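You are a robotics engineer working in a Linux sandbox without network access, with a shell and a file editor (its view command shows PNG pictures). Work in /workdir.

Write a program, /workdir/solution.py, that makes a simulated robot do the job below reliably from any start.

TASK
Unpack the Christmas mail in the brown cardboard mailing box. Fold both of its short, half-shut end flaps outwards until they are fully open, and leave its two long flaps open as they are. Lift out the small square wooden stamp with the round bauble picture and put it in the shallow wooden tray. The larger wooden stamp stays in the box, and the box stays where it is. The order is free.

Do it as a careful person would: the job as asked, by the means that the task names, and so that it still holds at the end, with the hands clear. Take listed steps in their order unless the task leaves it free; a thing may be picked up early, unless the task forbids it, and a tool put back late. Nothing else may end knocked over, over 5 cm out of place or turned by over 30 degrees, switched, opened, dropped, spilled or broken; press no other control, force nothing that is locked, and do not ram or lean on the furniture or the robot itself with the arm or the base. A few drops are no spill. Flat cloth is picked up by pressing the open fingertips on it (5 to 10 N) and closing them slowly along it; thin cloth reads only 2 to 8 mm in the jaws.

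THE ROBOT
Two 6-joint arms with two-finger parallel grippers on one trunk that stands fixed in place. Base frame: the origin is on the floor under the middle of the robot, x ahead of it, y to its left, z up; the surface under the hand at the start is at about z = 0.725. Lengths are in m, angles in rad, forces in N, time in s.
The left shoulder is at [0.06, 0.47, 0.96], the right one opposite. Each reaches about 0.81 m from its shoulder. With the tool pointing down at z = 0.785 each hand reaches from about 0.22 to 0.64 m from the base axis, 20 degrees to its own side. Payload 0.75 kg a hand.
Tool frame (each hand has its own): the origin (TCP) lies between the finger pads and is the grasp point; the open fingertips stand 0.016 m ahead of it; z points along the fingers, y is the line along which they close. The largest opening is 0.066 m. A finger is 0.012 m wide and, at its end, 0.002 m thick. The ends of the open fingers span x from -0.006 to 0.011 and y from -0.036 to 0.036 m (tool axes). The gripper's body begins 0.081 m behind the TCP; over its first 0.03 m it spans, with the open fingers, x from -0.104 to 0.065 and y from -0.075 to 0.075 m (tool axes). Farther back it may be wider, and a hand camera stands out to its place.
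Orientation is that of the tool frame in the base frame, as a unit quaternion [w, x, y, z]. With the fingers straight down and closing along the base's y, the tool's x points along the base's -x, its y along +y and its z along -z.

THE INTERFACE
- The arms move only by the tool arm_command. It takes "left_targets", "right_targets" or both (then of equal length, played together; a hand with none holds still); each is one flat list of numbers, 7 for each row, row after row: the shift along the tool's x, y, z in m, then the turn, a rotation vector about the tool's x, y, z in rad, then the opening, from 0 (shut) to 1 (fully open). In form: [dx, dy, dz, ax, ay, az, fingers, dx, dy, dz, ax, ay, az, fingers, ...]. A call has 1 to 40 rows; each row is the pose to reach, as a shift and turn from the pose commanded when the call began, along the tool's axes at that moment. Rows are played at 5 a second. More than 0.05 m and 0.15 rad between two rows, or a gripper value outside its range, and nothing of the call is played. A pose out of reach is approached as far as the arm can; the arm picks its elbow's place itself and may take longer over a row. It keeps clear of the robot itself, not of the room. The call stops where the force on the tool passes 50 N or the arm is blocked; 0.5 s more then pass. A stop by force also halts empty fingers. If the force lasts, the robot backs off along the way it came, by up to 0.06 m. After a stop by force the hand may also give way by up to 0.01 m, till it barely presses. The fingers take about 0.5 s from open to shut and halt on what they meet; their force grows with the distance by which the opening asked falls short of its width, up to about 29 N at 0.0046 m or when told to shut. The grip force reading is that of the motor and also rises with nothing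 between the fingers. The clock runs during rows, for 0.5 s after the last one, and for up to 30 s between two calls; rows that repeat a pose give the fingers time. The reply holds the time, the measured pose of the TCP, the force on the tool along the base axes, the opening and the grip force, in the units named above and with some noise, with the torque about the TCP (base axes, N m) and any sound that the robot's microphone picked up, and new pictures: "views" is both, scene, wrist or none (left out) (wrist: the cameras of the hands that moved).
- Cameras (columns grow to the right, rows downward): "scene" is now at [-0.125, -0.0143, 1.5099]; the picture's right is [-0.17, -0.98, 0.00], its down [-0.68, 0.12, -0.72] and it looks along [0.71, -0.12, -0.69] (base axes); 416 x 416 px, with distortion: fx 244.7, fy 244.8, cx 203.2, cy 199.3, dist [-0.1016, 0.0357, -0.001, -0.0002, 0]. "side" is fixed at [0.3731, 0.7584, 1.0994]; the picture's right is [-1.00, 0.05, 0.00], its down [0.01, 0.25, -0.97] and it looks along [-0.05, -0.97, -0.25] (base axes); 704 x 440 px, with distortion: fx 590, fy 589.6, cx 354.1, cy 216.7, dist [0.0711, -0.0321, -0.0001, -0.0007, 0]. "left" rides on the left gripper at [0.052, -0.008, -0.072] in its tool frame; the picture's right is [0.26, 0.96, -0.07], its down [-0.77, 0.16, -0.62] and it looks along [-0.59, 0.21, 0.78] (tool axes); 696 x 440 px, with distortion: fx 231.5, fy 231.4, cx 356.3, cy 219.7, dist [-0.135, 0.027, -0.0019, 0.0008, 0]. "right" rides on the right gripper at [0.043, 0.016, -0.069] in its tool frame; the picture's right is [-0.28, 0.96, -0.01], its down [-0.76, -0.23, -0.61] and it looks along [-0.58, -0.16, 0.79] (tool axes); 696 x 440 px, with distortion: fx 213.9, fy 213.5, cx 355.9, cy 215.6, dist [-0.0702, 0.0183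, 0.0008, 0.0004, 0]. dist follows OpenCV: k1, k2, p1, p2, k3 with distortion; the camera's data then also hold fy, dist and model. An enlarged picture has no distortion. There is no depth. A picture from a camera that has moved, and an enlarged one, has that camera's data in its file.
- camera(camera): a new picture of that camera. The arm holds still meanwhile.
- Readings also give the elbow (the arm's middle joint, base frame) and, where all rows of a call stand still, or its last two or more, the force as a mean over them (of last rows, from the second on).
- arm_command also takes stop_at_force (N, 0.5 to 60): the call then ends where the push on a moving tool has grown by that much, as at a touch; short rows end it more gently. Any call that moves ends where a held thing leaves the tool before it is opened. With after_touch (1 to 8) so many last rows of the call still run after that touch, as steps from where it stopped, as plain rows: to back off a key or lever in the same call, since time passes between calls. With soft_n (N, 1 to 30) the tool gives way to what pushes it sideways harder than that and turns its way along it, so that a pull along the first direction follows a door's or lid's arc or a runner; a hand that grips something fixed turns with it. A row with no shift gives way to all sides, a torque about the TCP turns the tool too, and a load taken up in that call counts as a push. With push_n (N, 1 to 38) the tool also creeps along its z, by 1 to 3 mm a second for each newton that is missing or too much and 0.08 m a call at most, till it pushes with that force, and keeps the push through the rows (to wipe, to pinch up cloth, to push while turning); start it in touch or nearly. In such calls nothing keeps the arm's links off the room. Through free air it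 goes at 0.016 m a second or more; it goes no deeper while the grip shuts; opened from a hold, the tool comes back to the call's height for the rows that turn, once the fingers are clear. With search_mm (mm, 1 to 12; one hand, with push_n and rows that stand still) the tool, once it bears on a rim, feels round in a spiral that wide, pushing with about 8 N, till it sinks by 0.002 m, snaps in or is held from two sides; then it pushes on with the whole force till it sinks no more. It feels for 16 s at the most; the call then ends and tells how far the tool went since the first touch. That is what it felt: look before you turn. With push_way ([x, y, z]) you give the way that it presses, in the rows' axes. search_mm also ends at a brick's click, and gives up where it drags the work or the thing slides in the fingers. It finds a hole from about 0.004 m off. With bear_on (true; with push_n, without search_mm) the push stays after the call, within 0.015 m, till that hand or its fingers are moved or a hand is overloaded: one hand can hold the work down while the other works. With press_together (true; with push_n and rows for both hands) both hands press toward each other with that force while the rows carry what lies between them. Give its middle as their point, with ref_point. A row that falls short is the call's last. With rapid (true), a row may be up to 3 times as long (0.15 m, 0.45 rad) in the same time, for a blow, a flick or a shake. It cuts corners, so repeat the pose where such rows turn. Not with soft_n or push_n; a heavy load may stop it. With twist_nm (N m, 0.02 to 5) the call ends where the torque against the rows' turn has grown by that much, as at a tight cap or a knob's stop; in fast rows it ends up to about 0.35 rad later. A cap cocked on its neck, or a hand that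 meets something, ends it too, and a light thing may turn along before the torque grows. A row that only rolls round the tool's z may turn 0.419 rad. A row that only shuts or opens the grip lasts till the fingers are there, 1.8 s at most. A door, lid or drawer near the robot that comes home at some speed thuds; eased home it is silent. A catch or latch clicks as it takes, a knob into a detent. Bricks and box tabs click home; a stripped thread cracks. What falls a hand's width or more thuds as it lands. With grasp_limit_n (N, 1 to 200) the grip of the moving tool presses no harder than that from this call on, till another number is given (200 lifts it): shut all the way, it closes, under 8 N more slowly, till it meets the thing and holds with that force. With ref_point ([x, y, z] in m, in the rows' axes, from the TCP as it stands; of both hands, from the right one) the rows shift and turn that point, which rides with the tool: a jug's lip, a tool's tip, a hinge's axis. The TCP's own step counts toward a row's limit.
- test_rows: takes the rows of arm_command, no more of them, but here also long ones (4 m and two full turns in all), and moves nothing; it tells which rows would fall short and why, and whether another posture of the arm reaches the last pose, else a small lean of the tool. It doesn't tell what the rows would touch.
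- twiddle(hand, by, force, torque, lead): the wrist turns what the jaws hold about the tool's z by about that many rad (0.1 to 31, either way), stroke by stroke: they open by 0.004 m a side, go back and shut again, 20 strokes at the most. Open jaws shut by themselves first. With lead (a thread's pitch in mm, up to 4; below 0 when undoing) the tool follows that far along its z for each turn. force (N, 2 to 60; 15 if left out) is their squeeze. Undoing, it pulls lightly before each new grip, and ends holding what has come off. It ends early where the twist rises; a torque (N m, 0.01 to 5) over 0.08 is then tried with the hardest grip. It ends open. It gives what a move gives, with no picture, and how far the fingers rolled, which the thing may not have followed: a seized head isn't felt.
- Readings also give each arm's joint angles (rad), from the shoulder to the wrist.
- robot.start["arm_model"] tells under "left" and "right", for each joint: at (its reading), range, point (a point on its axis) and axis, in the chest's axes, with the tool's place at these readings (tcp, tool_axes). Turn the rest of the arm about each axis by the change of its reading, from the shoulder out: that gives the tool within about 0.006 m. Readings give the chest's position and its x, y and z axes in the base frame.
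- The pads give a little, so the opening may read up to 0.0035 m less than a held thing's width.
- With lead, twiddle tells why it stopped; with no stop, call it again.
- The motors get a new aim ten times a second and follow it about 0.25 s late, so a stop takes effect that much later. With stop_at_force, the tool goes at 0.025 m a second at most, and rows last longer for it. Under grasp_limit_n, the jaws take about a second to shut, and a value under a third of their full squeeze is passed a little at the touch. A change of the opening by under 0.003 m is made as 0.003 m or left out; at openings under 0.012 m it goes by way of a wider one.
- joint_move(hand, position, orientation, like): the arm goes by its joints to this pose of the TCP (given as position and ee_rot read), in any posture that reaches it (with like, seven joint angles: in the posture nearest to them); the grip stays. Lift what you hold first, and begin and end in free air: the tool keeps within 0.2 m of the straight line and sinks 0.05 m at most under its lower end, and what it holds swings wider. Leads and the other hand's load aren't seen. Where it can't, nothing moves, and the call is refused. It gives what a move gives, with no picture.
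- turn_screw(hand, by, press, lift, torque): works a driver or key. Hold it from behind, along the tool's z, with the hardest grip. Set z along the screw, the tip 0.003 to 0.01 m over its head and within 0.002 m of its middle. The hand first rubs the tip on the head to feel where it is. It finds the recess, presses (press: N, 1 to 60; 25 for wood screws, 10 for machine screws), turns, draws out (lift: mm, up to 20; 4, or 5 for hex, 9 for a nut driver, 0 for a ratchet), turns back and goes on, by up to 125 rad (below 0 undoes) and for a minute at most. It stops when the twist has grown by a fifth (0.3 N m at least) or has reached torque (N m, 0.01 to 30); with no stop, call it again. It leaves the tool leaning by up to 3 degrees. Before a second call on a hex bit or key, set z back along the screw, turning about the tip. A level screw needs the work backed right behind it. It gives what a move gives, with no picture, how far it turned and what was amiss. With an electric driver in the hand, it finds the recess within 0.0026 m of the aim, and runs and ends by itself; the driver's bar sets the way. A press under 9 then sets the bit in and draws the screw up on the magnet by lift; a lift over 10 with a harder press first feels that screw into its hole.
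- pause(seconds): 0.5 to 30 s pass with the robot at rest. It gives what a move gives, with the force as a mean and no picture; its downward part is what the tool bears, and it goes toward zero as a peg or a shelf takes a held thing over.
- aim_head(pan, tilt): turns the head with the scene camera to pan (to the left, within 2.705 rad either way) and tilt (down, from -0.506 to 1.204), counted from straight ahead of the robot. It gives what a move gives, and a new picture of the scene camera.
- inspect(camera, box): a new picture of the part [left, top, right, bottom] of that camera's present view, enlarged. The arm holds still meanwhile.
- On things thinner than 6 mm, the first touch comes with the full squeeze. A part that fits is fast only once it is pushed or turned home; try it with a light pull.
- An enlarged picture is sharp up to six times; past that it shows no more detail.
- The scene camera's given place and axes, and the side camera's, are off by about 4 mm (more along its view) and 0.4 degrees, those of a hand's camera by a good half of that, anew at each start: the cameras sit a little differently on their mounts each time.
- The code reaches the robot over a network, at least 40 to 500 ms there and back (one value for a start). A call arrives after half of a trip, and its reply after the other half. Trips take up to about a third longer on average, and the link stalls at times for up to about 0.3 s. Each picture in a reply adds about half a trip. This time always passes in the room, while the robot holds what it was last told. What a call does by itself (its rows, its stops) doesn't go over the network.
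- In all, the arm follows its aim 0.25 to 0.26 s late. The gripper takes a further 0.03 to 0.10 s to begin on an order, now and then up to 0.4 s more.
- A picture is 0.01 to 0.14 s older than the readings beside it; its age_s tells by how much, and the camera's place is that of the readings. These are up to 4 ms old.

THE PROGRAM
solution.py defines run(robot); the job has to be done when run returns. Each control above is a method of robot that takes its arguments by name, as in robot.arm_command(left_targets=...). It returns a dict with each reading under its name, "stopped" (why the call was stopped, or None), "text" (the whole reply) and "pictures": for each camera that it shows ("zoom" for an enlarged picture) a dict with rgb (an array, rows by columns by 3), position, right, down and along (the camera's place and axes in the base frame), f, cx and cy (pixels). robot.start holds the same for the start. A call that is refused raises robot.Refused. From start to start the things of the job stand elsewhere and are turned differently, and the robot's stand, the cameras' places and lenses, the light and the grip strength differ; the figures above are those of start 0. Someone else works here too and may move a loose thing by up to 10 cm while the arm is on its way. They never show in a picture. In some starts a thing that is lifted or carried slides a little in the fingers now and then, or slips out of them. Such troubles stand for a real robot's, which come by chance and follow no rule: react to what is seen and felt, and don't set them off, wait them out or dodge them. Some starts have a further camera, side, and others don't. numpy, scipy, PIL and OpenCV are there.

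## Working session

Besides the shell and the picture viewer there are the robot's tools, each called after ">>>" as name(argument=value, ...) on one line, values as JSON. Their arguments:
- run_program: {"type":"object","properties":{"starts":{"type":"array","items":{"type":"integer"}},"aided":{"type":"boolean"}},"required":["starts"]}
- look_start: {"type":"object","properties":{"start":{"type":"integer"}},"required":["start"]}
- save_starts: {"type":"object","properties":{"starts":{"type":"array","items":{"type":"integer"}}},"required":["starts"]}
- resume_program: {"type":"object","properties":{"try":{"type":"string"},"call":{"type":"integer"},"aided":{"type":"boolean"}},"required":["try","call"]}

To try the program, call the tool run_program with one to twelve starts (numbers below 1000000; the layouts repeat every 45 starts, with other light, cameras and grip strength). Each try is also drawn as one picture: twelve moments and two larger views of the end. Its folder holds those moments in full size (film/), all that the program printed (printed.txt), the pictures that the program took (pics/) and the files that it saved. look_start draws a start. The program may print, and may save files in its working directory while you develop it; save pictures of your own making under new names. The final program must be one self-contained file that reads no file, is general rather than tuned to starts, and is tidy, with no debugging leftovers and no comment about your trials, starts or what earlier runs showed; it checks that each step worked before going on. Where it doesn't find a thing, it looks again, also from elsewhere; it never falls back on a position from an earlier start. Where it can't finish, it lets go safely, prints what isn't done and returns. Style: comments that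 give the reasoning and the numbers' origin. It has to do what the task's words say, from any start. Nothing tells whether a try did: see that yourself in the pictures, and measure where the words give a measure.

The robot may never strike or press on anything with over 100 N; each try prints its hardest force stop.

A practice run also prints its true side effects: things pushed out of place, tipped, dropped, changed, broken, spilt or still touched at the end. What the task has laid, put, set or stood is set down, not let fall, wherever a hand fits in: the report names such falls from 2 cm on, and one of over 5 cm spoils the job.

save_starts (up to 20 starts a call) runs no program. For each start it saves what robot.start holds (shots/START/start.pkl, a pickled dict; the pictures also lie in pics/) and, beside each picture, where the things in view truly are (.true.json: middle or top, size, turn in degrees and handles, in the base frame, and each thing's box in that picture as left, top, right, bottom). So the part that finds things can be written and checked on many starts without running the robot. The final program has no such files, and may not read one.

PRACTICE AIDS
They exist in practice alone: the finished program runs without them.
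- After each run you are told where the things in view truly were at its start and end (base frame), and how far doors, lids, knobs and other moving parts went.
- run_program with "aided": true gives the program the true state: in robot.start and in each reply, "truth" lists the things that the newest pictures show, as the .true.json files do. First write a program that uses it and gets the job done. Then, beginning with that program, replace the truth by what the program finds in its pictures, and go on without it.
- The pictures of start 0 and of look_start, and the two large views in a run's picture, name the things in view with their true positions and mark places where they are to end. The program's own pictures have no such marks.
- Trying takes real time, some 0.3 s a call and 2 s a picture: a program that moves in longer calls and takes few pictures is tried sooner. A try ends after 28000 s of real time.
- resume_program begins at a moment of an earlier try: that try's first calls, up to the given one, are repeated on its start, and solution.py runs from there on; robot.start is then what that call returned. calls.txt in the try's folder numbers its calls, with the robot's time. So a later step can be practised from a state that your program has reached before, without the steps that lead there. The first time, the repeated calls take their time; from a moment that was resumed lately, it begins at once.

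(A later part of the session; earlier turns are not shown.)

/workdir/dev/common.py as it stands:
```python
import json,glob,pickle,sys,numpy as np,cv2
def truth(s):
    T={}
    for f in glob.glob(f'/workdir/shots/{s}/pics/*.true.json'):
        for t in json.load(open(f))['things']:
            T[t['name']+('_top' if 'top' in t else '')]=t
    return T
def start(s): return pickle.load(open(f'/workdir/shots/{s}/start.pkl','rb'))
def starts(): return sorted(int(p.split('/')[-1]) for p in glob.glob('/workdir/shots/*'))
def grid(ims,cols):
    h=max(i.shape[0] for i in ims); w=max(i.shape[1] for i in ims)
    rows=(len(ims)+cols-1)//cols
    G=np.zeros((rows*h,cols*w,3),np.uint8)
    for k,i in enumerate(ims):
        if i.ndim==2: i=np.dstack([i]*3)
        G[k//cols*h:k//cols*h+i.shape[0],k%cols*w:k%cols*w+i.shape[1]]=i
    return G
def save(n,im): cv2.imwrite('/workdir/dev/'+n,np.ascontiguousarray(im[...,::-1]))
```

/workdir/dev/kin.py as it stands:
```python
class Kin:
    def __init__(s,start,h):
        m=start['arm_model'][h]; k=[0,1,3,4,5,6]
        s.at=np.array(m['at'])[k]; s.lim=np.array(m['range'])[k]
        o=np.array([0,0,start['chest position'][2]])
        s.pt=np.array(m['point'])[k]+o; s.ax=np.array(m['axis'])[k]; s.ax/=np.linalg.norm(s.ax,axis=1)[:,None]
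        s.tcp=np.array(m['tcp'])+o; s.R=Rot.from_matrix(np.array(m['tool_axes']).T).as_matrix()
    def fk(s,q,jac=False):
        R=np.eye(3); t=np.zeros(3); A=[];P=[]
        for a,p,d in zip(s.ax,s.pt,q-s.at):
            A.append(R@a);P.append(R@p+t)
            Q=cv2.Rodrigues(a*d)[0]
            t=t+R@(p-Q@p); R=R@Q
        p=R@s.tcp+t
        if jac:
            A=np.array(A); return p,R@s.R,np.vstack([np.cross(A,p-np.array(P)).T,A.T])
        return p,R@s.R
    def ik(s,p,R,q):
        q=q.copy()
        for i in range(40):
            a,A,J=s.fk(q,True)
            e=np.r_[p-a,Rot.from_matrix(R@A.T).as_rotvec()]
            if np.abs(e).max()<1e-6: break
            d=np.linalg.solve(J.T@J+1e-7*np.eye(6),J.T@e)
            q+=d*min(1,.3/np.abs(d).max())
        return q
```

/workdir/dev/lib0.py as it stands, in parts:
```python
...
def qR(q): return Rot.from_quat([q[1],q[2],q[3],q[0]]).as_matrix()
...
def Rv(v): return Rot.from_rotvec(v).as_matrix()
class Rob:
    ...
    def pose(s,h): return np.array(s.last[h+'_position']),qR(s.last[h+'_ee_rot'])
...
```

```bash
cd /workdir/dev; python3 -c "import matplotlib" ; cat > a1.py <<'E'
from common import *
exec(open('lib0.py').read()); exec(open('kin.py').read())
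np.set_printoptions(suppress=True,linewidth=160,precision=1)
for s in (0,4,30):
    st,log,pics=pickle.load(open(f'../runs/006_start{s}/out.pkl','rb'))
    for h in('left','right'):
        K=Kin(st,h); E=[];TA=[];D=[];qp=None;FE=[]
        for hh,p,R,o in log:
            if hh!=h: continue
            q0=np.array(o[h+'_joint angles'])[[0,1,3,4,5,6]]
            q=K.ik(np.array(o[h+'_position']),qR(o[h+'_ee_rot']),q0)
            qc=K.ik(p,R,q); J=K.fk(q,True)[2]
            tau=J.T@np.r_[o[h+'_force'],o[h+'_torque']]
            FE.append(K.fk(q0)[0]-o[h+'_position'])
            if qp is not None:
                E.append(qc-q);TA.append(tau);D.append(q-qp)
                if s==0 and h=='left' and len(E)<22: print('dq',(q-qp)*1000,'lag',(qc-q)*1000,'tau',tau*10)
            qp=q
        E=np.array(E);TA=np.array(TA);D=np.array(D)
        print(s,h,'fk err',np.abs(FE).max(0)*1000)
        for j in range(6):
            a=np.polyfit(TA[:,j],E[:,j],1)
            pos=D[:,j]>.003;neg=D[:,j]<-.003
            print('  j',j,'lag+ %.1f±%.1f lag- %.1f±%.1f'%tuple(1000*x for x in(E[pos,j].mean(),E[pos,j].std(),E[neg,j].mean(),E[neg,j].std())),'mrad/Nm %.1f off %.1f res %.1f'%(a[0]*1000,a[1]*1000,1000*np.std(E[:,j]-np.polyval(a,TA[:,j]))))
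E
python3 a1.py
```

```text
dq [ 871.6  939.2 -580.7  631.  -747.2  554.2] lag [  0.2   7.2  -1.8  20.1 -16.7 -17.3] tau [18.6  5.6 38.7 -4.4 30.2 -0.6]
dq [-24.9  26.1 -74.2  -2.1  48.    0. ] lag [-2.9  5.4 -1.9  7.3 -8.5 -6.1] tau [24.8 10.2 48.8 -3.9 34.   0.2]
dq [-40.8  41.6  -4.3  21.4  -0.  -61.3] lag [ -2.9   3.9   0.   14.5 -14.5 -12. ] tau [18.4  5.9 37.9 -5.  29.9 -0.5]
dq [   5.6   78.1 -172.6  -35.2   62.8   74.4] lag [ 2.   6.1 -4.4  6.6 -6.5 -5.6] tau [17.8 14.5 51.4 -5.5 37.8  0.3]
dq [  72.6 -194.4  201.7 -543.4  117.8  311. ] lag [  3.5 -32.6   7.6  -2.5  -5.9   1.8] tau [ -3.6   5.3 -36.5   0.5 -33.7   0.3]
dq [ 3.  -7.4  6.9 -3.   7.4  6.2] lag [  2.8 -37.3  16.8   0.  -17.5  -2.3] tau [ -3.7  -7.3 -55.2   1.2 -39.8   0.3]
dq [  1.5  -4.5 -69.   -2.   64.6   5.1] lag [  1.6 -19.5  -3.3  -0.5  -6.5  -0.8] tau [ 5.2 29.2 32.1  1.9 11.8  0.3]
dq [-15.7   1.  -35.6   1.9  31.5 -15.7] lag [ -1.9 -18.2   3.3   2.2  -9.9  -3.3] tau [ 6.4 24.3 25.8 -0.1  9.5 -0.7]
dq [-182.9 -298.4  415.8  181.1  -35.5 -251.7] lag [  0.3 -25.    6.2   1.1  -9.1  -1.5] tau [  0.5  -0.9 -46.6   4.1 -30.4  -0.6]
dq [ -0.4 -21.5  49.4   2.8 -27.1  -6.1] lag [  2.2 -25.    8.6   1.2 -11.6  -2.3] tau [ -1.4  -0.2 -46.    3.5 -29.6  -0.5]
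dq [ 0.7  0.9 -7.6 -0.8  2.2  0. ] lag [  2.  -14.3  -3.1   1.1  -6.5   0.3] tau [-1.2 29.1 30.9 -5.5  6.2 -0.7]
dq [ 0.1 -3.9 -2.2 -1.6  8.5  2.4] lag [  0.7 -25.7  12.3   2.6 -12.6  -2.7] tau [ -5.7  11.5 -12.8  -0.  -16.8   0.4]
dq [ 290.   682.8 -977.    52.4   27.4  329.9] lag [  0.1 -13.9  33.9  10.4 -32.2 -10.2] tau [20.2 30.3 60.8  0.1 54.6 -0.1]
dq [ -1.1  21.7 -28.1   4.2   7.7   0.5] lag [  0.6 -13.4  31.9   5.5 -32.2  -8.7] tau [24.8 25.8 58.5  1.1 55.9 -0.5]
dq [ 18.4  45.1 -28.   -7.1 -17.8  14. ] lag [  1.  -11.8  25.3   5.9 -31.8  -7.5] tau [12.5 32.2 59.9 -1.3 56.4  0. ]
dq [   2.2  -35.9  177.8   11.  -104.8  -32.5] lag [  1.8 -46.4  21.8   9.5 -26.4  -8. ] tau [-17.7  -9.5 -58.3  -0.7 -55.9  -0.3]
dq [-317.8 -680.7  890.8 -109.6   66.2 -313.8] lag [ -0.5 -26.2  11.5  -6.4 -11.3  -3. ] tau [  0.1  -2.7 -47.7   5.7 -34.8   0.4]
dq [-61.   -1.7 -21.1   1.7  18.7 -61.5] lag [ -1.8   3.   -0.7  -0.3 -12.1  -4.1] tau [11.9 12.3 38.6 -0.1 19.4 -0.4]
dq [ -1.9  -1.3 -19.9  -2.   30.4   1.8] lag [-2.2 -7.6 -3.4 -0.9 -8.3 -0.7] tau [ 3.1 25.  35.2 -1.4 11.1  0.3]
dq [-16.6 -13.2  -0.6   1.1  22.6  -9.3] lag [ -2.1 -24.6  10.5  -1.2 -11.1  -4.5] tau [ -4.2   3.6 -37.4   2.4 -31.    0.3]
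dq [ 459.8  283.9 -472.8 -542.4  490.7  469.1] lag [-1.1  3.4  2.  -3.2 -8.2  2.4] tau [-15.7  13.7  50.4   3.7  33.5  -0.5]
0 left fk err [0.5 0.6 0.9]
  j 0 lag+ 0.7±1.2 lag- -1.9±1.9 mrad/Nm -0.4 off -0.3 res 2.1
  j 1 lag+ -1.3±8.1 lag- -26.9±8.8 mrad/Nm 5.4 off -22.6 res 12.2
  j 2 lag+ 12.5±4.9 lag- 5.0±11.7 mrad/Nm -0.6 off 8.6 res 9.2
  j 3 lag+ 10.1±6.9 lag- 1.3±5.3 mrad/Nm -3.9 off 3.9 res 6.2
  j 4 lag+ -12.5±7.2 lag- -18.2±6.5 mrad/Nm -0.3 off -14.0 res 7.1
  j 5 lag+ -2.8±7.1 lag- -5.9±7.1 mrad/Nm 44.6 off -3.8 res 6.5
0 right fk err [0.6 0.6 0.6]
  j 0 lag+ 2.8±0.7 lag- -3.0±1.3 mrad/Nm -4.1 off -0.9 res 2.4
  j 1 lag+ 7.0±2.3 lag- -25.0±4.9 mrad/Nm 10.7 off -16.7 res 11.5
  j 2 lag+ 13.0±0.7 lag- -0.3±3.3 mrad/Nm -1.6 off 6.7 res 2.5
  j 3 lag+ 2.1±2.0 lag- -2.7±1.2 mrad/Nm 4.7 off -1.2 res 2.1
  j 4 lag+ -11.5±1.4 lag- -13.0±3.3 mrad/Nm 0.3 off -12.8 res 2.7
  j 5 lag+ 2.4±2.6 lag- -1.7±2.5 mrad/Nm -83.4 off 0.5 res 3.4
4 left fk err [0.6 0.8 0.8]
  j 0 lag+ 4.1±1.7 lag- -1.5±1.6 mrad/Nm -0.0 off 0.8 res 3.0
  j 1 lag+ -4.1±9.7 lag- -35.0±7.2 mrad/Nm 5.9 off -24.6 res 10.7
  j 2 lag+ 12.3±5.7 lag- 3.6±7.9 mrad/Nm -0.8 off 7.6 res 7.1
  j 3 lag+ 4.7±3.1 lag- -3.2±1.6 mrad/Nm -3.6 off 0.9 res 4.1
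  j 4 lag+ -9.7±5.1 lag- -12.8±3.7 mrad/Nm 0.3 off -11.3 res 4.6
  j 5 lag+ -1.6±4.5 lag- -5.5±7.0 mrad/Nm -54.0 off -4.7 res 6.4
4 right fk err [0.4 0.6 0.5]
  j 0 lag+ 5.5±1.7 lag- 3.3±5.4 mrad/Nm -3.2 off 3.7 res 3.1
  j 1 lag+ 1.1±3.7 lag- -25.4±6.8 mrad/Nm 6.1 off -17.2 res 10.7
  j 2 lag+ 20.5±4.3 lag- 11.4±5.1 mrad/Nm -0.8 off 15.1 res 6.0
  j 3 lag+ 0.4±2.2 lag- -10.1±2.9 mrad/Nm -11.1 off -4.5 res 3.4
  j 4 lag+ -18.1±2.7 lag- -22.5±1.5 mrad/Nm -0.3 off -19.7 res 2.7
  j 5 lag+ 5.7±5.3 lag- 3.0±5.3 mrad/Nm -35.2 off 4.0 res 5.1
30 left fk err [0.6 0.8 1.2]
  j 0 lag+ 10.2±1.1 lag- 3.2±2.8 mrad/Nm -0.3 off 6.3 res 3.6
  j 1 lag+ -9.8±7.9 lag- -47.5±9.7 mrad/Nm 4.5 off -38.3 res 17.3
  j 2 lag+ 38.5±18.8 lag- 28.3±12.1 mrad/Nm -0.8 off 31.8 res 14.8
  j 3 lag+ -6.3±5.8 lag- -15.0±5.7 mrad/Nm 2.7 off -11.5 res 6.7
  j 4 lag+ -39.3±5.8 lag- -37.4±7.6 mrad/Nm 0.3 off -39.2 res 6.8
  j 5 lag+ -5.6±9.5 lag- -9.9±10.6 mrad/Nm -12.5 off -7.7 res 10.6
30 right fk err [0.5 0.4 0.5]
  j 0 lag+ 1.3±1.8 lag- -2.4±2.8 mrad/Nm -5.9 off -0.8 res 2.4
  j 1 lag+ 9.6±1.5 lag- -27.7±3.5 mrad/Nm -4.8 off 0.0 res 15.7
  j 2 lag+ 12.0±3.4 lag- 1.5±2.8 mrad/Nm -1.2 off 8.7 res 4.3
  j 3 lag+ 3.3±2.8 lag- -4.6±2.0 mrad/Nm -14.5 off 0.7 res 3.8
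  j 4 lag+ -13.7±2.7 lag- -25.6±4.4 mrad/Nm -0.9 off -17.5 res 6.1
  j 5 lag+ -0.3±3.5 lag- -2.4±1.9 mrad/Nm 33.0 off -3.0 res 3.3Traceback (most recent call last):
  File "<string>", line 1, in <module>
    import matplotlib
ModuleNotFoundError: No module named 'matplotlib'
```

```bash
cd /workdir/dev && cat > a1.py <<'E'
from common import *
from scipy.optimize import least_squares
exec(open('lib0.py').read()); exec(open('kin.py').read())
np.set_printoptions(suppress=True,linewidth=160,precision=1)
for s in (0,4,30):
    st,log,pics=pickle.load(open(f'../runs/006_start{s}/out.pkl','rb'))
    for h in('left','right'):
        K=Kin(st,h); Q=[];C=[]
        for hh,p,R,o in log:
            if hh!=h: continue
            q0=np.array(o[h+'_joint angles'])[[0,1,3,4,5,6]]
            Q.append(K.ik(np.array(o[h+'_position']),qR(o[h+'_ee_rot']),q0)); C.append((p,R))
        Q=np.array(Q); D=np.diff(Q,axis=0)
        p0=np.array(st[h+'_position'])
        def lag(x): return np.array([K.ik(p0+x[:3]+Rv(x[3:])@(p-p0),Rv(x[3:])@R,q)-q for (p,R),q in zip(C,Q)])[1:]
        def res(x):
            E=lag(x); r=[]
            for j in range(6):
                for m in (D[:,j]>.006,D[:,j]<-.006): r+=list(E[m,j]-E[m,j].mean())
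            return np.r_[r,x[3:]*.3]*1000
        x=least_squares(res,np.zeros(6),diff_step=None,x_scale=1e-3,loss='soft_l1',max_nfev=8).x
        E=lag(x); print(s,h,'offset',x*1000)
        for j in range(6):
            pos=D[:,j]>.006;neg=D[:,j]<-.006
            print('  j',j,'lag+ %.1f±%.1f lag- %.1f±%.1f'%tuple(1000*x for x in(E[pos,j].mean(),E[pos,j].std(),E[neg,j].mean(),E[neg,j].std())))
        if s==30 and h=='left':
            for d,e,q in list(zip(D,E,Q[1:]))[:24]: print(d*1000,e*1000,q[1:3]*10)
E
python3 a1.py
```

```text
0 left offset [  0.6  -0.5  10.9  -7.3 -15.6   0. ]
  j 0 lag+ 2.0±1.1 lag- -1.2±1.1
  j 1 lag+ -6.8±2.2 lag- -39.2±6.5
  j 2 lag+ -10.5±3.9 lag- -24.6±3.8
  j 3 lag+ 1.4±2.8 lag- -8.7±2.4
  j 4 lag+ 6.3±4.7 lag- -1.0±3.7
  j 5 lag+ 2.3±3.3 lag- 0.3±2.5
0 right offset [-0.7  0.1  3.5  1.5 -0.7 -0. ]
  j 0 lag+ 3.9±0.8 lag- -2.2±0.7
  j 1 lag+ 0.9±2.1 lag- -30.2±6.4
  j 2 lag+ 9.8±0.6 lag- -3.9±2.9
  j 3 lag+ 2.7±1.7 lag- -2.4±0.7
  j 4 lag+ -3.1±0.7 lag- -6.0±1.7
  j 5 lag+ 3.4±1.8 lag- -1.1±2.1
4 left offset [-0.3  1.   3.3 -1.8 -4.   0. ]
  j 0 lag+ 2.8±1.9 lag- -3.1±1.3
  j 1 lag+ -6.2±9.5 lag- -37.7±6.7
  j 2 lag+ 3.3±4.4 lag- -7.0±9.0
  j 3 lag+ 4.5±3.0 lag- -3.6±1.3
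  j 4 lag+ -1.2±5.6 lag- -6.0±3.8
  j 5 lag+ -0.5±2.9 lag- -7.0±5.6
4 right offset [-0.5 -0.3 15.6 14.4 -5.5  0. ]
  j 0 lag+ 2.1±1.3 lag- -3.9±0.6
  j 1 lag+ -6.2±1.8 lag- -35.8±7.4
  j 2 lag+ -9.4±3.1 lag- -23.2±1.8
  j 3 lag+ 13.6±0.0 lag- 1.1±2.2
  j 4 lag+ 11.5±2.2 lag- 6.0±2.5
  j 5 lag+ 3.4±2.2 lag- -4.1±1.2
30 left offset [ 2.6  1.1  9.8 -4.5  3.   0.4]
  j 0 lag+ 3.7±1.1 lag- -3.2±2.0
  j 1 lag+ -2.8±5.7 lag- -45.2±6.7
  j 2 lag+ -8.1±9.5 lag- -23.5±8.9
  j 3 lag+ -7.1±2.4 lag- -14.2±1.9
  j 4 lag+ 4.3±4.8 lag- 0.6±5.3
  j 5 lag+ 5.7±4.4 lag- -0.6±2.4
[  795.   1281.2 -1156.4   592.9  -519.9   652.9] [  4.7  -9.9 -26.5 -12.2   9.5   9.8] [9.3 7. ]
[-25.3  55.8 -48.6   8.2  11.1 -26. ] [ -5.3 -12.4 -14.   -5.2   4.2  -6.4] [9.9 6.5]
[ -4.   13.2 -23.5   0.7  10.5   0.2] [ -4.7  -8.  -19.2  -7.5   4.8  -2.6] [10.   6.3]
[  0.1  12.8 -15.2   1.3  -0.4   4.6] [  1.1  -6.  -22.9 -11.5   5.2   0.5] [10.2  6.2]
[  -1.1 -301.7  274.8 -443.   150.4  130.1] [ -1.5 -49.5  -3.7 -14.4   7.4   3. ] [7.1 8.9]
[-8.3 -1.6 -7.1  1.5  2.6 -7.5] [ -4.2 -13.7 -32.2 -13.1   7.9  -0.4] [7.1 8.8]
[-26.8 -13.    2.    4.2  25.5 -22.1] [ -1.2 -46.4 -10.5 -12.1   8.    1.3] [7.  8.9]
[ 0.3  1.8 -4.1 -1.4  7.7  1.4] [  0.1 -41.4 -21.  -11.4   7.7   2.9] [7.  8.8]
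[ 105.4   88.1 -209.3  164.4   32.9  103.3] [  1.7  -2.1 -18.6  -4.5  -2.2  -0.4] [7.9 6.7]
[  0.2  -0.7  43.    2.9 -17.2  -2.1] [  1.5 -29.4 -17.6  -6.4  -0.1  -3.6] [7.9 7.2]
[ -0.2  -0.5 -39.5   1.7  13.5   2.9] [  3.2   2.4 -31.6  -9.9   6.8   2.3] [7.9 6.8]
[18.2 -2.7 34.2 -4.7  0.1 17.1] [  4.2 -49.9  -4.5 -10.6  -5.4   1.5] [7.9 7.1]
[ -22.1 -136.9  495.7  198.2 -413.3 -233.4] [ -8.  -34.5 -27.2  -5.9   9.1  -1.7] [ 6.5 12.1]
[-1.1 -2.   9.2  3.8 -3.9 -5.6] [ -6.9 -38.4 -17.7  -5.4   2.1  -4. ] [ 6.5 12.2]
[-14.9  44.  -84.6   3.7  13.1  -9.7] [ -4.9  -0.9 -24.4  -8.1   3.8  -1.3] [ 6.9 11.3]
[ -18.9   53.1 -154.3  -18.8   97.2   35.2] [ -2.   -2.5 -25.  -14.6   4.    7.7] [7.4 9.8]
[ -42.9  -14.6  -79.5 -404.3  433.6  110.8] [ -2.5 -38.3 -36.  -15.9  12.5  -0.9] [7.3 9. ]
[-12.8 -28.5  11.   -1.3  10.  -11. ] [ -0.7 -50.9  -2.1 -14.   -0.2  -1.2] [7.  9.1]
[ -0.4 -79.8  79.3   0.5  -2.4   1.5] [  1.5 -55.5   7.9 -14.6  -2.9  -1.4] [6.2 9.9]
[  0.3  -2.  -28.6  -1.3  21.6   1.5] [  3.3 -28.4 -16.2 -13.6   2.8   2.2] [6.2 9.6]
[   0.    77.9  -56.4  459.9 -329.2 -110.7] [  0.1   0.4 -20.5  -8.2  -4.1   2.6] [7. 9.]
[  18.3   78.5 -165.3  -19.8   56.6   67.7] [  5.3   9.3 -44.  -13.9  12.7  12.5] [7.8 7.4]
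[  6.9 -68.8 192.3   9.  -73.8 -36.8] [  3.7 -46.2 -13.   -7.   -0.4  -1. ] [7.1 9.3]
[   0.4  -92.2  213.3   31.4 -102.5  -78. ] [  1.7 -46.3  -7.6  -6.7  -2.8  -0.3] [ 6.1 11.4]
30 right offset [-4.8  4.9  1.8  9.4  0.1  0. ]
  j 0 lag+ 15.3±1.0 lag- 10.5±1.9
  j 1 lag+ 2.1±2.1 lag- -38.1±0.8
  j 2 lag+ 25.3±0.8 lag- 10.2±3.7
  j 3 lag+ 11.3±3.1 lag- 3.8±0.9
  j 4 lag+ -18.8±2.3 lag- -33.6±2.9
  j 5 lag+ 11.2±3.2 lag- 8.5±0.8
```

```bash
cd /workdir/dev && python3 -c "
from common import *
ims=[]
for s in (4,30):
    st,log,pics=pickle.load(open(f'../runs/006_start{s}/out.pkl','rb'))
    g=lambda i:list(pics[i][2]['pictures'].values())[0]['rgb']
    ims+=[np.hstack([g(1),g(2)[:,60:340]]),g(3),g(4),g(12)]
    print([list(p[2]['pictures'].values())[0]['f'] for p in pics])
save('v.png',grid(ims,2))
for s in starts():
    d=start(s)
    from scipy.spatial.transform import Rotation as Rot
    o=[]
    for h in('left','right'):
        q=d[h+'_ee_rot'];R=Rot.from_quat([*q[1:],q[0]]).as_matrix();c=d['pictures'][h]
        o+=[np.round(R.T@(c['position']-d[h+'_position']),3),np.round(R.T@c['along'],2),c['f']]
    if s%3==0: print(s,*o,d['pictures']['scene']['f'],d['pictures']['scene']['position'])
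"
```

```text
[209.7, 750.7, 742.7, 233.3, 233.3, 233.3, 233.3, 233.3, 233.3, 233.3, 233.3, 233.3, 242.4, 242.4, 242.4, 242.4]
[239.6, 756.3, 748.9, 233.2, 233.2, 233.2, 233.2, 233.2, 233.2, 233.2, 233.2, 233.2, 214.0, 214.0, 214.0, 214.0]
0 [ 0.052 -0.008 -0.071] [-0.59  0.21  0.78] 231.5 [ 0.044  0.016 -0.069] [-0.59 -0.16  0.79] 213.9 244.7 [-0.125  -0.0143  1.5099]
3 [ 0.048 -0.017 -0.073] [-0.54  0.1   0.83] 215.4 [ 0.045  0.015 -0.071] [-0.55 -0.09  0.83] 208.6 213.6 [-0.1406 -0.0049  1.4865]
6 [ 0.049 -0.015 -0.071] [-0.63  0.19  0.75] 225.6 [ 0.048  0.009 -0.069] [-0.61 -0.09  0.78] 244.4 182.7 [-0.1355 -0.022   1.4971]
9 [ 0.046 -0.009 -0.069] [-0.58  0.17  0.8 ] 226.5 [ 0.054  0.013 -0.075] [-0.53 -0.18  0.83] 256.3 215.7 [-0.1383  0.0063  1.4903]
12 [ 0.054 -0.018 -0.071] [-0.58  0.1   0.81] 217.4 [ 0.051  0.013 -0.073] [-0.55 -0.16  0.82] 208.1 205.4 [-0.1244  0.0042  1.509 ]
15 [ 0.05  -0.012 -0.073] [-0.61  0.16  0.77] 222.2 [ 0.054  0.013 -0.075] [-0.59 -0.19  0.79] 219.3 212.9 [-0.1427  0.0037  1.4858]
18 [ 0.048 -0.009 -0.069] [-0.63  0.13  0.77] 200.1 [ 0.053  0.011 -0.072] [-0.49 -0.2   0.85] 211.4 200.8 [-0.1209 -0.0144  1.5186]
21 [ 0.045 -0.018 -0.07 ] [-0.6   0.13  0.79] 211.3 [ 0.054  0.019 -0.075] [-0.54 -0.15  0.83] 270.8 189.2 [-0.1351  0.0047  1.4938]
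24 [ 0.049 -0.019 -0.072] [-0.5   0.15  0.85] 238.3 [ 0.052  0.015 -0.072] [-0.59 -0.11  0.8 ] 242.6 192.3 [-0.1232 -0.0107  1.5125]
27 [ 0.054 -0.011 -0.072] [-0.53  0.19  0.82] 228.5 [ 0.054  0.012 -0.074] [-0.62 -0.11  0.78] 209.3 240.3 [-0.1312 -0.0059  1.4987]
30 [ 0.052 -0.011 -0.07 ] [-0.59  0.17  0.79] 233.2 [ 0.056  0.02  -0.074] [-0.64 -0.17  0.75] 214.0 239.6 [-0.133  -0.0043  1.4961]
33 [ 0.054 -0.011 -0.073] [-0.57  0.13  0.81] 228.3 [ 0.049  0.018 -0.069] [-0.53 -0.16  0.83] 246.6 181.6 [-0.1466  0.0084  1.4826]
36 [ 0.05  -0.011 -0.071] [-0.58  0.12  0.8 ] 236.8 [ 0.05   0.016 -0.069] [-0.52 -0.18  0.83] 227.7 175.5 [-0.137  -0.0139  1.4929]
39 [ 0.055 -0.012 -0.072] [-0.65  0.11  0.75] 250.8 [ 0.048  0.007 -0.07 ] [-0.52 -0.18  0.83] 239.1 187.8 [-0.1237 -0.0019  1.5102]
42 [ 0.049 -0.012 -0.072] [-0.53  0.19  0.83] 255.0 [ 0.048  0.016 -0.074] [-0.58 -0.12  0.81] 235.3 187.2 [-0.1231  0.0154  1.5141]
```

View /workdir/dev/v.png

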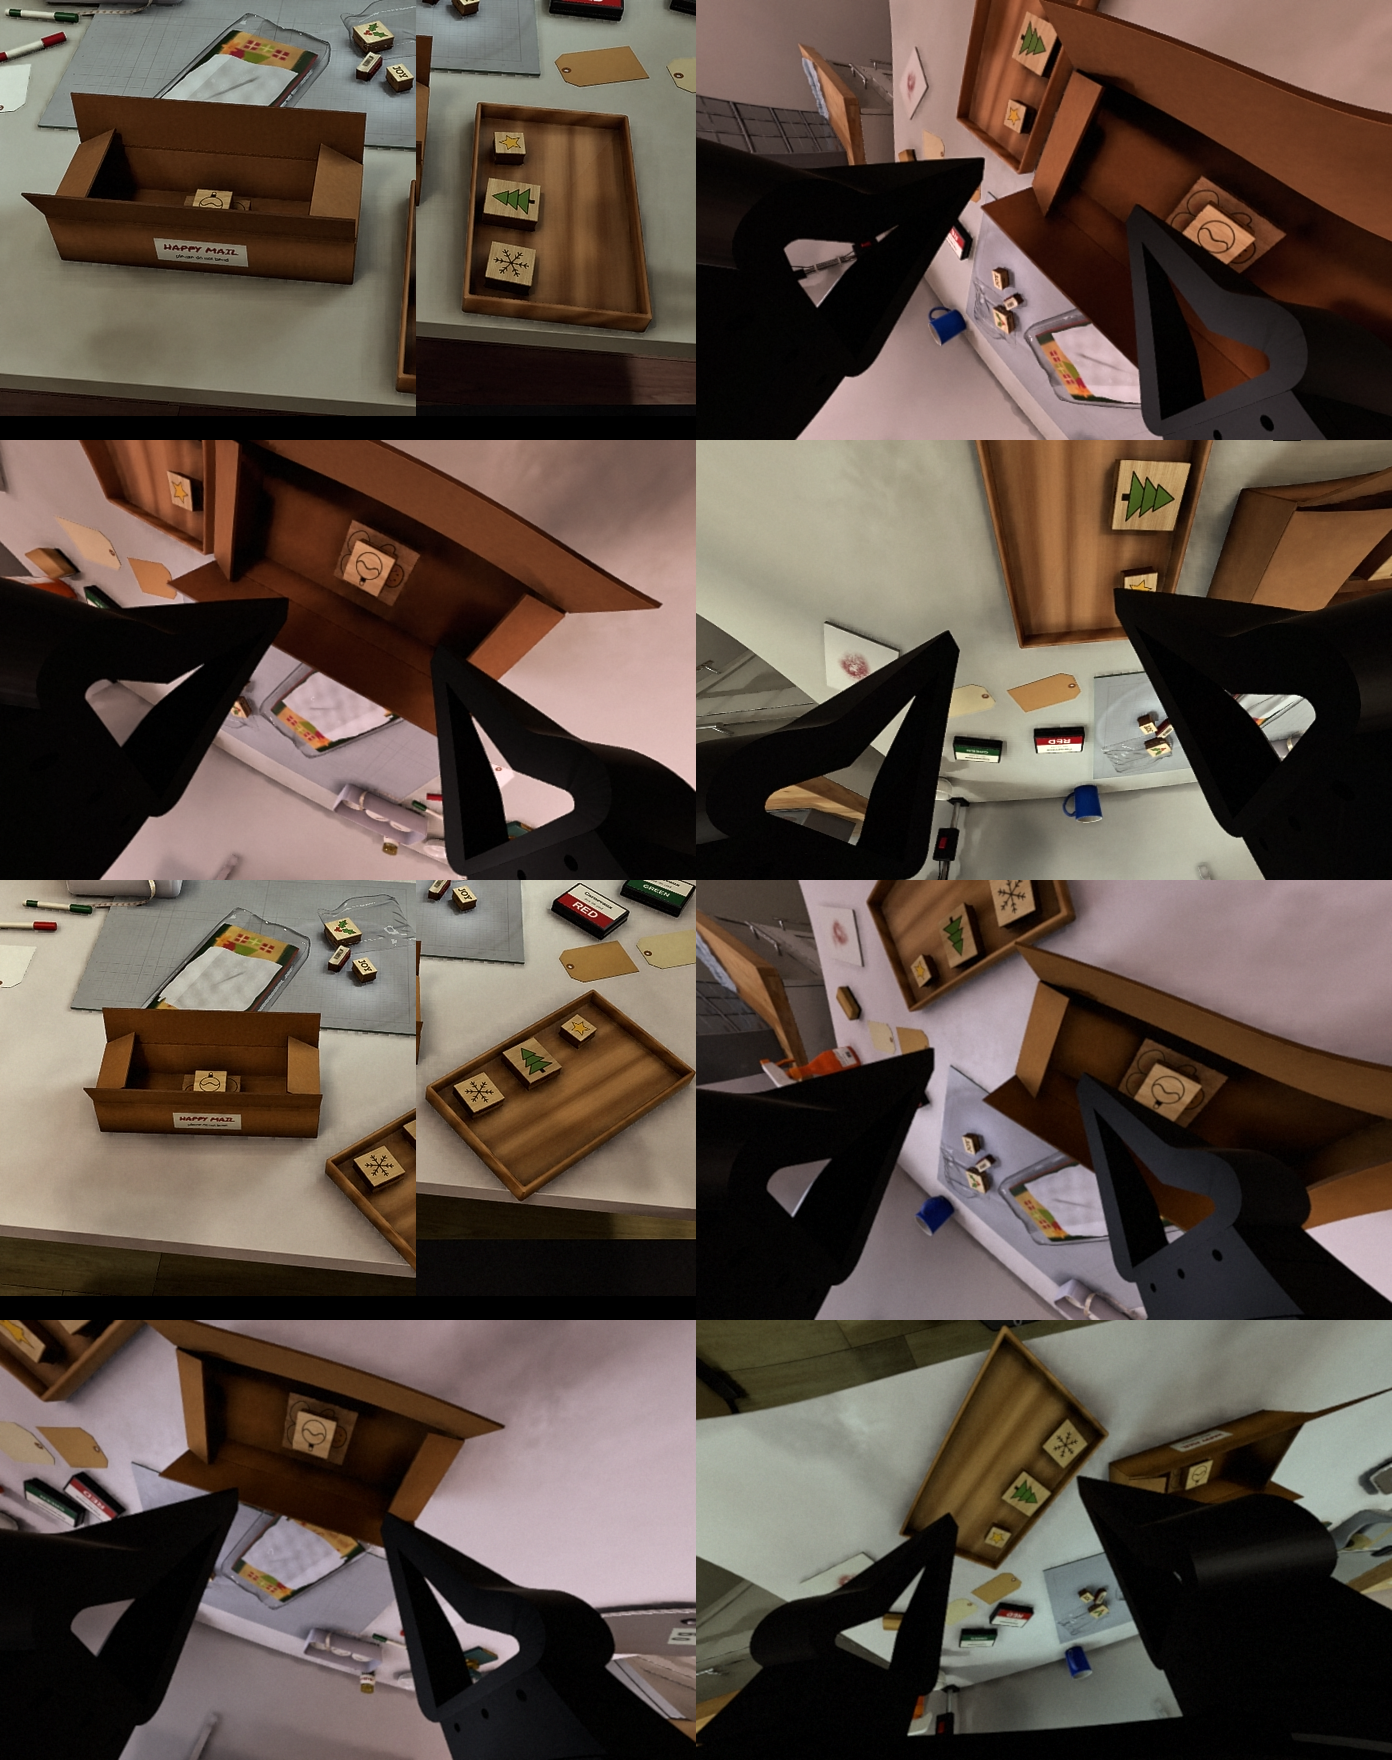

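```bash
cd /workdir/dev && cat > vis0.py <<'E'
import numpy as np, cv2
from scipy.spatial.transform import Rotation as Rot
def turn(v): return cv2.Rodrigues(np.asarray(v,float))[0]
class View:
    def __init__(s,pic,hand=False):
        s.rgb=pic['rgb']; s.pos=np.array(pic['position'],float)
        s.R=Rot.from_matrix(np.array([pic['right'],pic['down'],pic['along']]).T).as_matrix()
        s.f=np.array([pic['f'],pic.get('fy',pic['f'])]); s.c=np.array([pic['cx'],pic['cy']])
        s.dist=np.array(pic.get('dist',np.zeros(5)),float)
        im=cv2.GaussianBlur(s.rgb.astype(np.float32),(0,0),.8)
        s.log=np.sqrt(im+8)
        s.ok=np.ones(im.shape[:2],np.uint8)
        if hand:
            b=cv2.GaussianBlur(im,(0,0),1.5)
            m=((b.max(2)<60)&(b[...,0]-b[...,2]<3+.2*b[...,0])).astype(np.uint8)
            m=cv2.morphologyEx(m,cv2.MORPH_OPEN,np.ones((5,5),np.uint8))
            s.ok=1-cv2.dilate(m,np.ones((11,11),np.uint8))
    def project(s,P,pose=None):
        pos,R=pose or (s.pos,s.R)
        d=(P-pos)@R; z=np.maximum(d[...,2:],1e-3); xy=d[...,:2]/z
        x,y=xy[...,0],xy[...,1]; r2=np.minimum(x*x+y*y,9); k1,k2,p1,p2,k3=s.dist
        g=1+r2*(k1+r2*(k2+r2*k3))
        return np.stack([x*g+2*p1*x*y+p2*(r2+2*x*x),y*g+p1*(r2+2*y*y)+2*p2*x*y],-1)*s.f+s.c
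def sample(im,uv):
    uv=uv.astype(np.float32); sh=uv.shape[:-1]; uv=uv.reshape(sh[0],-1,2)
    return cv2.remap(im,uv,None,cv2.INTER_LINEAR).reshape(sh+im.shape[2:])
def box_blocks(p):
    L,W,H,t=p['L'],p['W'],p['H'],p['t']
    B=[([0,0,t/2],np.diag([W/2,L/2,t/2]))]
    for s in(-1,1):
        B.append(([s*(W-t)/2,0,H/2],np.diag([t/2,L/2,H/2])))
        B.append(([0,s*(L-t)/2,(H-p['de'])/2],np.diag([W/2,t/2,(H-p['de'])/2])))
    ex,ey,ez=np.eye(3)
    for out,hinge,a,l,w in((-ex,[-(W-t)/2,0,H],p['front'],p['lf'],ey*(L/2-p['il'])),(ex,[(W-t)/2,0,H],p['back'],p['lf'],ey*(L/2-p['il'])),
                           (ey,[0,(L-t)/2,H-t],p['left'],p['le'],ex*(W/2-p['ie'])),(-ey,[0,-(L-t)/2,H-t],p['right'],p['le'],ex*(W/2-p['ie']))):
        d=-out*np.cos(a)+ez*np.sin(a); n=out*np.sin(a)+ez*np.cos(a)
        B.append((hinge+d*l/2,np.array([d*l/2,w,n*p['tf']/2])))
    B.append(([p['sx'],p['sy'],p['sz']-p['sh']/2],np.diag([p['ss']/2,p['ss']/2,p['sh']/2])))
    R=turn([0,0,p['yaw']])
    return np.array([b[0] for b in B])@R.T+[p['x'],p['y'],p['z']],np.array([b[1] for b in B])@R.T
def hits(blocks,eye,P):
    C,A=blocks; I=np.linalg.inv(A)
    o=np.einsum('bi,bij->bj',eye-C,I)[:,None]; d=np.einsum('ni,bij->bnj',P-eye,I)+1e-12
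    a,b=(-1-o)/d,(1-o)/d
    lo,hi=np.minimum(a,b).max(2),np.maximum(a,b).min(2)
    return np.where((lo<hi)&(lo>0),lo,np.inf)
def edge_points(blocks,view,pose,gap=.008):
    C,A=blocks; eye=pose[0]; idx=[];loc=[];tan=[]
    for b in range(len(C)):
        e=np.linalg.solve(A[b].T,eye-C[b])
        for k in range(3):
            n=int(2*np.linalg.norm(A[b,k])/gap)
            if n<2: continue
            i,j=(k+1)%3,(k+2)%3
            for si in(-1,1):
                for sj in(-1,1):
                    if (e[i]*si>1)==(e[j]*sj>1): continue
                    l=np.zeros((n,3)); l[:,i]=si;l[:,j]=sj;l[:,k]=(np.arange(n)+.5)/n*2-1
                    idx+=[b]*n; loc.append(l); tan+=[A[b,k]/np.linalg.norm(A[b,k])]*n
    idx=np.array(idx);loc=np.vstack(loc);tan=np.array(tan)
    P=C[idx]+np.einsum('ni,nij->nj',loc,A[idx])
    out=np.cross(P-eye,tan); out/=np.linalg.norm(out,axis=1)[:,None]; out*=np.sign(np.sum(out*(P-C[idx]),1))[:,None]
    behind=(hits(blocks,eye,P+out*.0003).min(0)-1)*np.linalg.norm(P-eye,axis=1)
    uv=view.project(P,pose); t=view.project(P+tan*1e-3,pose)-uv; t/=np.linalg.norm(t,axis=1)[:,None]+1e-12
    n=t[:,::-1]*[1,-1]; n*=np.sign(np.sum(n*(view.project(P+out*1e-3,pose)-uv),1))[:,None]
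    h,w=view.ok.shape; d=(P-eye)@pose[1]
    keep=(behind>.005)&(uv>2).all(1)&(uv<[w-3,h-3]).all(1)&(d[:,2]>.4*np.linalg.norm(d,axis=1))
    return idx[keep],loc[keep],uv[keep],n[keep],np.isinf(behind[keep])
def find_edges(view,uv,n,outline,reach):
    s=np.arange(-reach-1,reach+1.01,.5); t=n[:,::-1]*[1,-1]
    g=uv[:,None,None]+s[None,:,None,None]*n[:,None,None]+np.array([-2,0,2])[None,None,:,None]*t[:,None,None]
    pr=sample(view.log,g).mean(2); ok=sample(view.ok,g).min(2)
    d=pr[:,2:]-pr[:,:-2]; ok=ok[:,2:]*ok[:,:-2]; s=s[1:-1]
    m=np.where(outline[:,None],np.maximum(d[...,2],0)*1.5,np.linalg.norm(d,axis=2))
    pk=(m[:,1:-1]>=m[:,:-2])&(m[:,1:-1]>m[:,2:])&(ok[:,1:-1]>0)
    sc=m[:,1:-1]*pk*np.exp(-.5*(s[1:-1]/reach*1.3)**2)
    k=sc.argmax(1)+1; r=np.arange(len(k)); a,b,c=m[r,k-1],m[r,k],m[r,k+1]
    off=s[k]+.25*(a-c)/np.minimum(a-2*b+c,-1e-6)
    w=np.clip((b-.15)/.5,0,1)*(sc.max(1)>0)*ok[:,len(s)//2]
    return uv+np.clip(off,-reach,reach)[:,None]*n,w
def fit(model,p,prior,views,poses,reaches):
    p=dict(p); keys=list(prior); mu=np.array([prior[k][0] for k in keys]); sd=np.array([prior[k][1] for k in keys])
    for reach in reaches:
        bl=model(p); M=[]
        for v,pf in zip(views,poses):
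            idx,loc,uv,n,ol=edge_points(bl,v,pf(p)); tg,w=find_edges(v,uv,n,ol,reach); M.append((idx,loc,tg,n,w))
        def res(q):
            C,A=model(q)
            return np.concatenate([np.sum((v.project(C[i]+np.einsum('ni,nij->nj',l,A[i]),pf(q))-tg)*n,1) for v,pf,(i,l,tg,n,w) in zip(views,poses,M)])
        w0=np.concatenate([m[4] for m in M]); r=res(p); x=np.array([p[k] for k in keys])
        J=np.array([(res({**p,k:p[k]+1e-5})-r)/1e-5 for k in keys]).T; dx=np.zeros(len(keys))
        for it in range(6):
            e=r+J@dx; sg=max(.7,reach*(.6 if it==0 else .2)); w=w0/(1+(e/sg)**2)**2/max(1,reach/4)**2
            dx=-np.linalg.solve(J.T@(J*w[:,None])+np.diag(sd**-2.),J.T@(w*r)+(x-mu)/sd**2)
        p.update(zip(keys,x+dx))
    e=r+J@dx
    return p,np.sum(w0*(np.abs(e)<1))/np.sum(w0),M
def draw(view,blocks,pose,z=1):
    im=cv2.resize((255*(view.rgb/255)**.7).astype(np.uint8),None,fx=z,fy=z,interpolation=cv2.INTER_CUBIC)
    idx,loc,uv,n,ol=edge_points(blocks,view,pose,.004)
    for (u,v),o in zip(uv,ol): cv2.circle(im,(int(round((u+.5)*z-.5)),int(round((v+.5)*z-.5))),1 if z>1 else 0,(0,255,0) if o else (0,255,255),-1)
    return im
E
cat > a2.py <<'E'
from common import *
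from vis0 import *
np.set_printoptions(suppress=True,linewidth=170,precision=1)
def qR(q): return Rot.from_quat([q[1],q[2],q[3],q[0]]).as_matrix()
ims=[]
for s in (0,4,30):
    st,log,pics=pickle.load(open(f'../runs/006_start{s}/out.pkl','rb')); T=truth(s); b=T['mailing box']; S=T['bauble stamp']
    d=np.array(T['mailing box left flap']['pivot'])-T['mailing box right flap']['pivot']
    L,W,H=b['size']
    p=dict(x=b['centre'][0],y=b['centre'][1],z=b['foot_top_z'][0],yaw=np.arctan2(-d[0],d[1]),L=L,W=W,H=H,t=.003,tf=.003,de=0,lf=.48*W,le=.44*W,il=.001,ie=.006,front=np.radians(116),back=np.radians(99),left=np.radians(30),right=np.radians(30),sx=0,sy=0,sz=S['foot_top_z'][1]-b['foot_top_z'][0],sh=.0005,ss=S['size'][0])
    V=[];PF=[];prior={};O=[]
    for i,(h,o,c) in enumerate(pics):
        if h!='left' and i!=1: continue
        v=View(list(c['pictures'].values())[0],h=='left')
        c0=np.array(o['left_position']) if h=='left' else v.pos
        def pf(q,v=v,i=i,c0=c0):
            E=turn([q[f'r{i}{k}'] for k in range(3)]); return c0+E@(v.pos-c0)+[q[f't{i}{k}'] for k in range(3)],E@v.R
        pr={**{f'r{i}{k}':(0,.06 if h=='left' else .005) for k in range(3)},**{f't{i}{k}':(0,.01 if h=='left' else .004) for k in range(3)}}
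        best=None; rng=np.random.default_rng(0)
        for tr in range(6):
            q={**p,**{k:(rng.normal()*.04*(tr>0) if k[0]=='r' and h=='left' else 0) for k in pr}}
            q,sc,M=fit(box_blocks,q,pr,[v],[pf],[24,24,16,12,8,6,4,3]); sc*=M[0][4].sum()
            if best is None or sc>best[0]: best=(sc,q)
        p=best[1]; prior.update(pr); V.append(v);PF.append(pf);O.append((i,o,best[0]))
    sh=dict(W=.003,H=.003,t=.001,tf=.001,de=.002,lf=.004,le=.004,il=.003,ie=.003,ss=.002,sz=.002)
    p0=dict(p); prior.update({k:(p[k],x) for k,x in sh.items()})
    p,sc,M=fit(box_blocks,p,prior,V,PF,[6,4,3,2,2])
    print(s,sc,{k:(round(p0[k]*1000,1),round(float(p[k]*1000),1)) for k in sh})
    for i,o,sc in O:
        R=qR(o['left_ee_rot']); r=np.degrees([p[f'r{i}{k}'] for k in range(3)]); t=np.array([p[f't{i}{k}'] for k in range(3)])*1000
        print(i,int(sc),'base rot',r,'t',t,'tool rot',R.T@r,'t',R.T@t,'q',np.array(o['left_joint angles'])[[0,1,3,4,5,6]])
    ims+=[draw(V[k],box_blocks(p),PF[k](p)) for k in(0,2)]
save('v.png',grid(ims,2))
E
time python3 a2.py
```

```text
0 0.95835894 {'W': (117.0, 117.4), 'H': (69.0, 68.7), 't': (3.0, 2.9), 'tf': (3.0, 3.2), 'de': (0, 2.3), 'lf': (56.2, 55.3), 'le': (51.5, 50.1), 'il': (1.0, 1.4), 'ie': (6.0, 6.1), 'ss': (46.0, 46.2), 'sz': (51.0, 50.6)}
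1 266 base rot [-0.1  0.5 -0. ] t [ 3.4  1.6 -1.7] tool rot [0.1 0.5 0. ] t [-3.5  1.7  1.6] q [-0.1 -0.4  1.9  0.   1.6 -0.1]
3 112 base rot [ 0.6  1.2 -2.2] t [1.4 3.7 1.8] tool rot [-0.7  2.3  1. ] t [-1.3  1.8 -3.7] q [0.7 0.6 1.3 0.6 0.9 0.4]
4 130 base rot [ 0.9  1.7 -1.5] t [2.8 4.  2.2] tool rot [-0.8  2.   1.2] t [-3.1  3.4 -2.7] q [0.8 0.5 1.3 0.1 1.1 0.8]
5 188 base rot [ 0.9  1.6 -1.8] t [1.7 3.1 3.2] tool rot [-0.9  2.1  1.2] t [-1.8  2.1 -4. ] q [0.6 0.2 1.6 0.3 1.2 0.5]
6 110 base rot [ 1.2  1.1 -1.9] t [2.7 5.7 1.2] tool rot [-1.2  1.9  1.2] t [-2.9  4.4 -3.7] q [0.9 0.9 0.6 0.3 1.2 0.8]
7 183 base rot [ 1.2  1.5 -1.6] t [1.1 1.7 2.8] tool rot [-1.2  1.8  1.2] t [-1.1  1.  -3.1] q [0.6 0.2 1.6 0.2 1.2 0.5]
8 192 base rot [ 1.5  2.  -0.4] t [2.  3.5 4.9] tool rot [-1.4  1.8  1.3] t [-2.4  5.  -3. ] q [ 0.9  0.5  1.1 -0.3  1.7  0.9]
9 252 base rot [ 0.1  1.  -2.4] t [0.6 2.1 3.7] tool rot [-0.1  2.2  1.3] t [-0.6 -0.6 -4.2] q [0.6 0.2 1.8 0.7 0.9 0.2]
10 196 base rot [ 1.2  1.1 -1.7] t [1.8 5.9 2.1] tool rot [-1.1  1.7  1.2] t [-2.3  4.4 -4.2] q [0.9 0.5 1.2 0.2 1.1 0.9]
11 154 base rot [ 1.5  2.  -0.7] t [2.  4.  4.7] tool rot [-1.4  1.8  1.3] t [-2.4  5.  -3.4] q [ 0.9  0.7  0.9 -0.2  1.7  0.9]
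4 0.9418587 {'W': (139.0, 138.3), 'H': (80.0, 80.2), 't': (3.0, 3.0), 'tf': (3.0, 3.2), 'de': (0, 2.5), 'lf': (66.7, 66.2), 'le': (61.2, 60.3), 'il': (1.0, 1.6), 'ie': (6.0, 6.6), 'ss': (46.0, 45.9), 'sz': (53.0, 52.4)}
1 340 base rot [ 0.   0.3 -0.1] t [-4.8 -2.5  8. ] tool rot [-0.   0.3  0.1] t [ 4.8 -2.6 -8. ] q [-0.1 -0.4  1.9  0.   1.7 -0.1]
3 118 base rot [ 1.2  1.8 -1.5] t [-0.1  7.   3.2] tool rot [-1.2  2.4  0.1] t [ 0.2  3.5 -6.8] q [0.6 0.7 0.8 0.6 1.3 0.5]
4 171 base rot [ 2.3  1.6 -0.6] t [-1.5  3.4  3.1] tool rot [-2.3  1.7  0.4] t [ 1.1  2.5 -4. ] q [0.5 0.6 0.8 0.2 1.6 0.6]
5 245 base rot [ 2.   1.9 -1. ] t [-0.9  3.2  5.1] tool rot [-2.   2.1  0.1] t [ 1.2  0.9 -5.9] q [0.4 0.3 1.2 0.4 1.5 0.4]
6 205 base rot [ 1.6  1.6 -0.6] t [0.  7.  5.5] tool rot [-1.6  1.7  0.1] t [ 0.3  5.7 -6.9] q [0.6 0.6 0.7 0.2 1.8 0.6]
7 184 base rot [1.4 2.  0.3] t [-0.5  3.6  8.3] tool rot [-1.4  2.1  0.1] t [ 0.4  5.3 -7.3] q [ 0.6  0.5  0.9 -0.2  1.9  0.5]
8 302 base rot [ 1.6  1.7 -0.9] t [-1.4  4.5  4.2] tool rot [-1.6  1.9  0.4] t [ 1.1  3.1 -5.3] q [0.4 0.3 1.4 0.3 1.3 0.4]
9 194 base rot [ 1.4  2.  -0.4] t [-1.   4.3  6. ] tool rot [-1.4  2.1  0.3] t [ 0.8  3.7 -6.3] q [0.4 0.5 1.  0.1 1.6 0.4]
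10 126 base rot [ 1.7  1.6 -1.1] t [-1.7  4.3  3.3] tool rot [-1.8  1.9  0.3] t [ 1.8  2.7 -4.7] q [0.4 0.6 0.8 0.4 1.6 0.4]
11 185 base rot [ 1.   1.8 -1.6] t [-0.3  7.7  4.2] tool rot [-1.1  2.3  0.3] t [ 0.8  4.1 -7.7] q [0.5 0.5 1.1 0.6 1.4 0.4]
30 0.9642053 {'W': (109.0, 108.7), 'H': (64.0, 64.8), 't': (3.0, 2.7), 'tf': (3.0, 2.8), 'de': (0, 2.7), 'lf': (52.3, 50.6), 'le': (48.0, 46.4), 'il': (1.0, 1.6), 'ie': (6.0, 5.7), 'ss': (42.0, 42.6), 'sz': (45.0, 44.0)}
1 222 base rot [ 0.   0.2 -0.1] t [-0.2  1.1  1.1] tool rot [-0.   0.2  0.1] t [ 0.2  1.1 -1.1] q [-0.1 -0.3  1.9  0.   1.7 -0.1]
3 131 base rot [ 2.1 -0.8 -0.2] t [-3.8 -0.5 -1.5] tool rot [-2.1 -0.6  0.6] t [3.7 0.6 1.6] q [0.6 0.9 0.7 0.6 1.2 0.5]
4 173 base rot [ 1.8 -1.4 -0. ] t [-1.5 -0.1  2.9] tool rot [-1.8 -1.4  0.5] t [ 1.3 -0.9 -2.8] q [0.6 0.7 0.9 0.2 1.3 0.6]
5 186 base rot [ 1.7 -1.3  0.4] t [-1.7  0.7  1.7] tool rot [-1.7 -1.4  0.3] t [ 1.7 -0.1 -1.9] q [0.7 0.8 0.7 0.3 1.4 0.7]
6 238 base rot [ 1.9 -1.3 -0.8] t [-4.9  0.3  0.4] tool rot [-1.9 -0.7  1.3] t [ 4.9  0.2 -0.4] q [0.7 0.6 1.2 0.5 1.  0.5]
7 181 base rot [ 2.  -1.6 -0.1] t [-0.6  0.1  3.9] tool rot [-2.  -1.6  0.1] t [ 0.9 -0.3 -3.9] q [0.6 0.7 0.9 0.1 1.5 0.6]
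8 184 base rot [ 1.7 -1.1 -0.1] t [-3.   2.5 -1.4] tool rot [-1.7 -0.8  0.7] t [ 3.   2.9 -0.4] q [0.6 0.7 0.9 0.6 1.2 0.5]
9 277 base rot [ 2.1 -0.8 -1.2] t [-4.6  2.  -0.7] tool rot [-2.1 -0.1  1.5] t [ 4.5  2.2 -0.7] q [0.4 0.4 1.6 0.6 0.9 0.2]
10 188 base rot [ 2.2 -1.2 -0.4] t [-1.   1.1  2. ] tool rot [-2.2 -1.1  0.5] t [ 1.1  0.6 -2.2] q [0.5 0.6 1.1 0.3 1.3 0.4]
11 272 base rot [ 1.9 -1.7 -0.2] t [-1.2  0.9  3.9] tool rot [-1.9 -1.7  0.5] t [ 1.1  0.5 -4. ] q [0.6 0.5 1.2 0.1 1.4 0.6]
real	0m10.935s
user	0m12.230s
sys	0m0.192s
```

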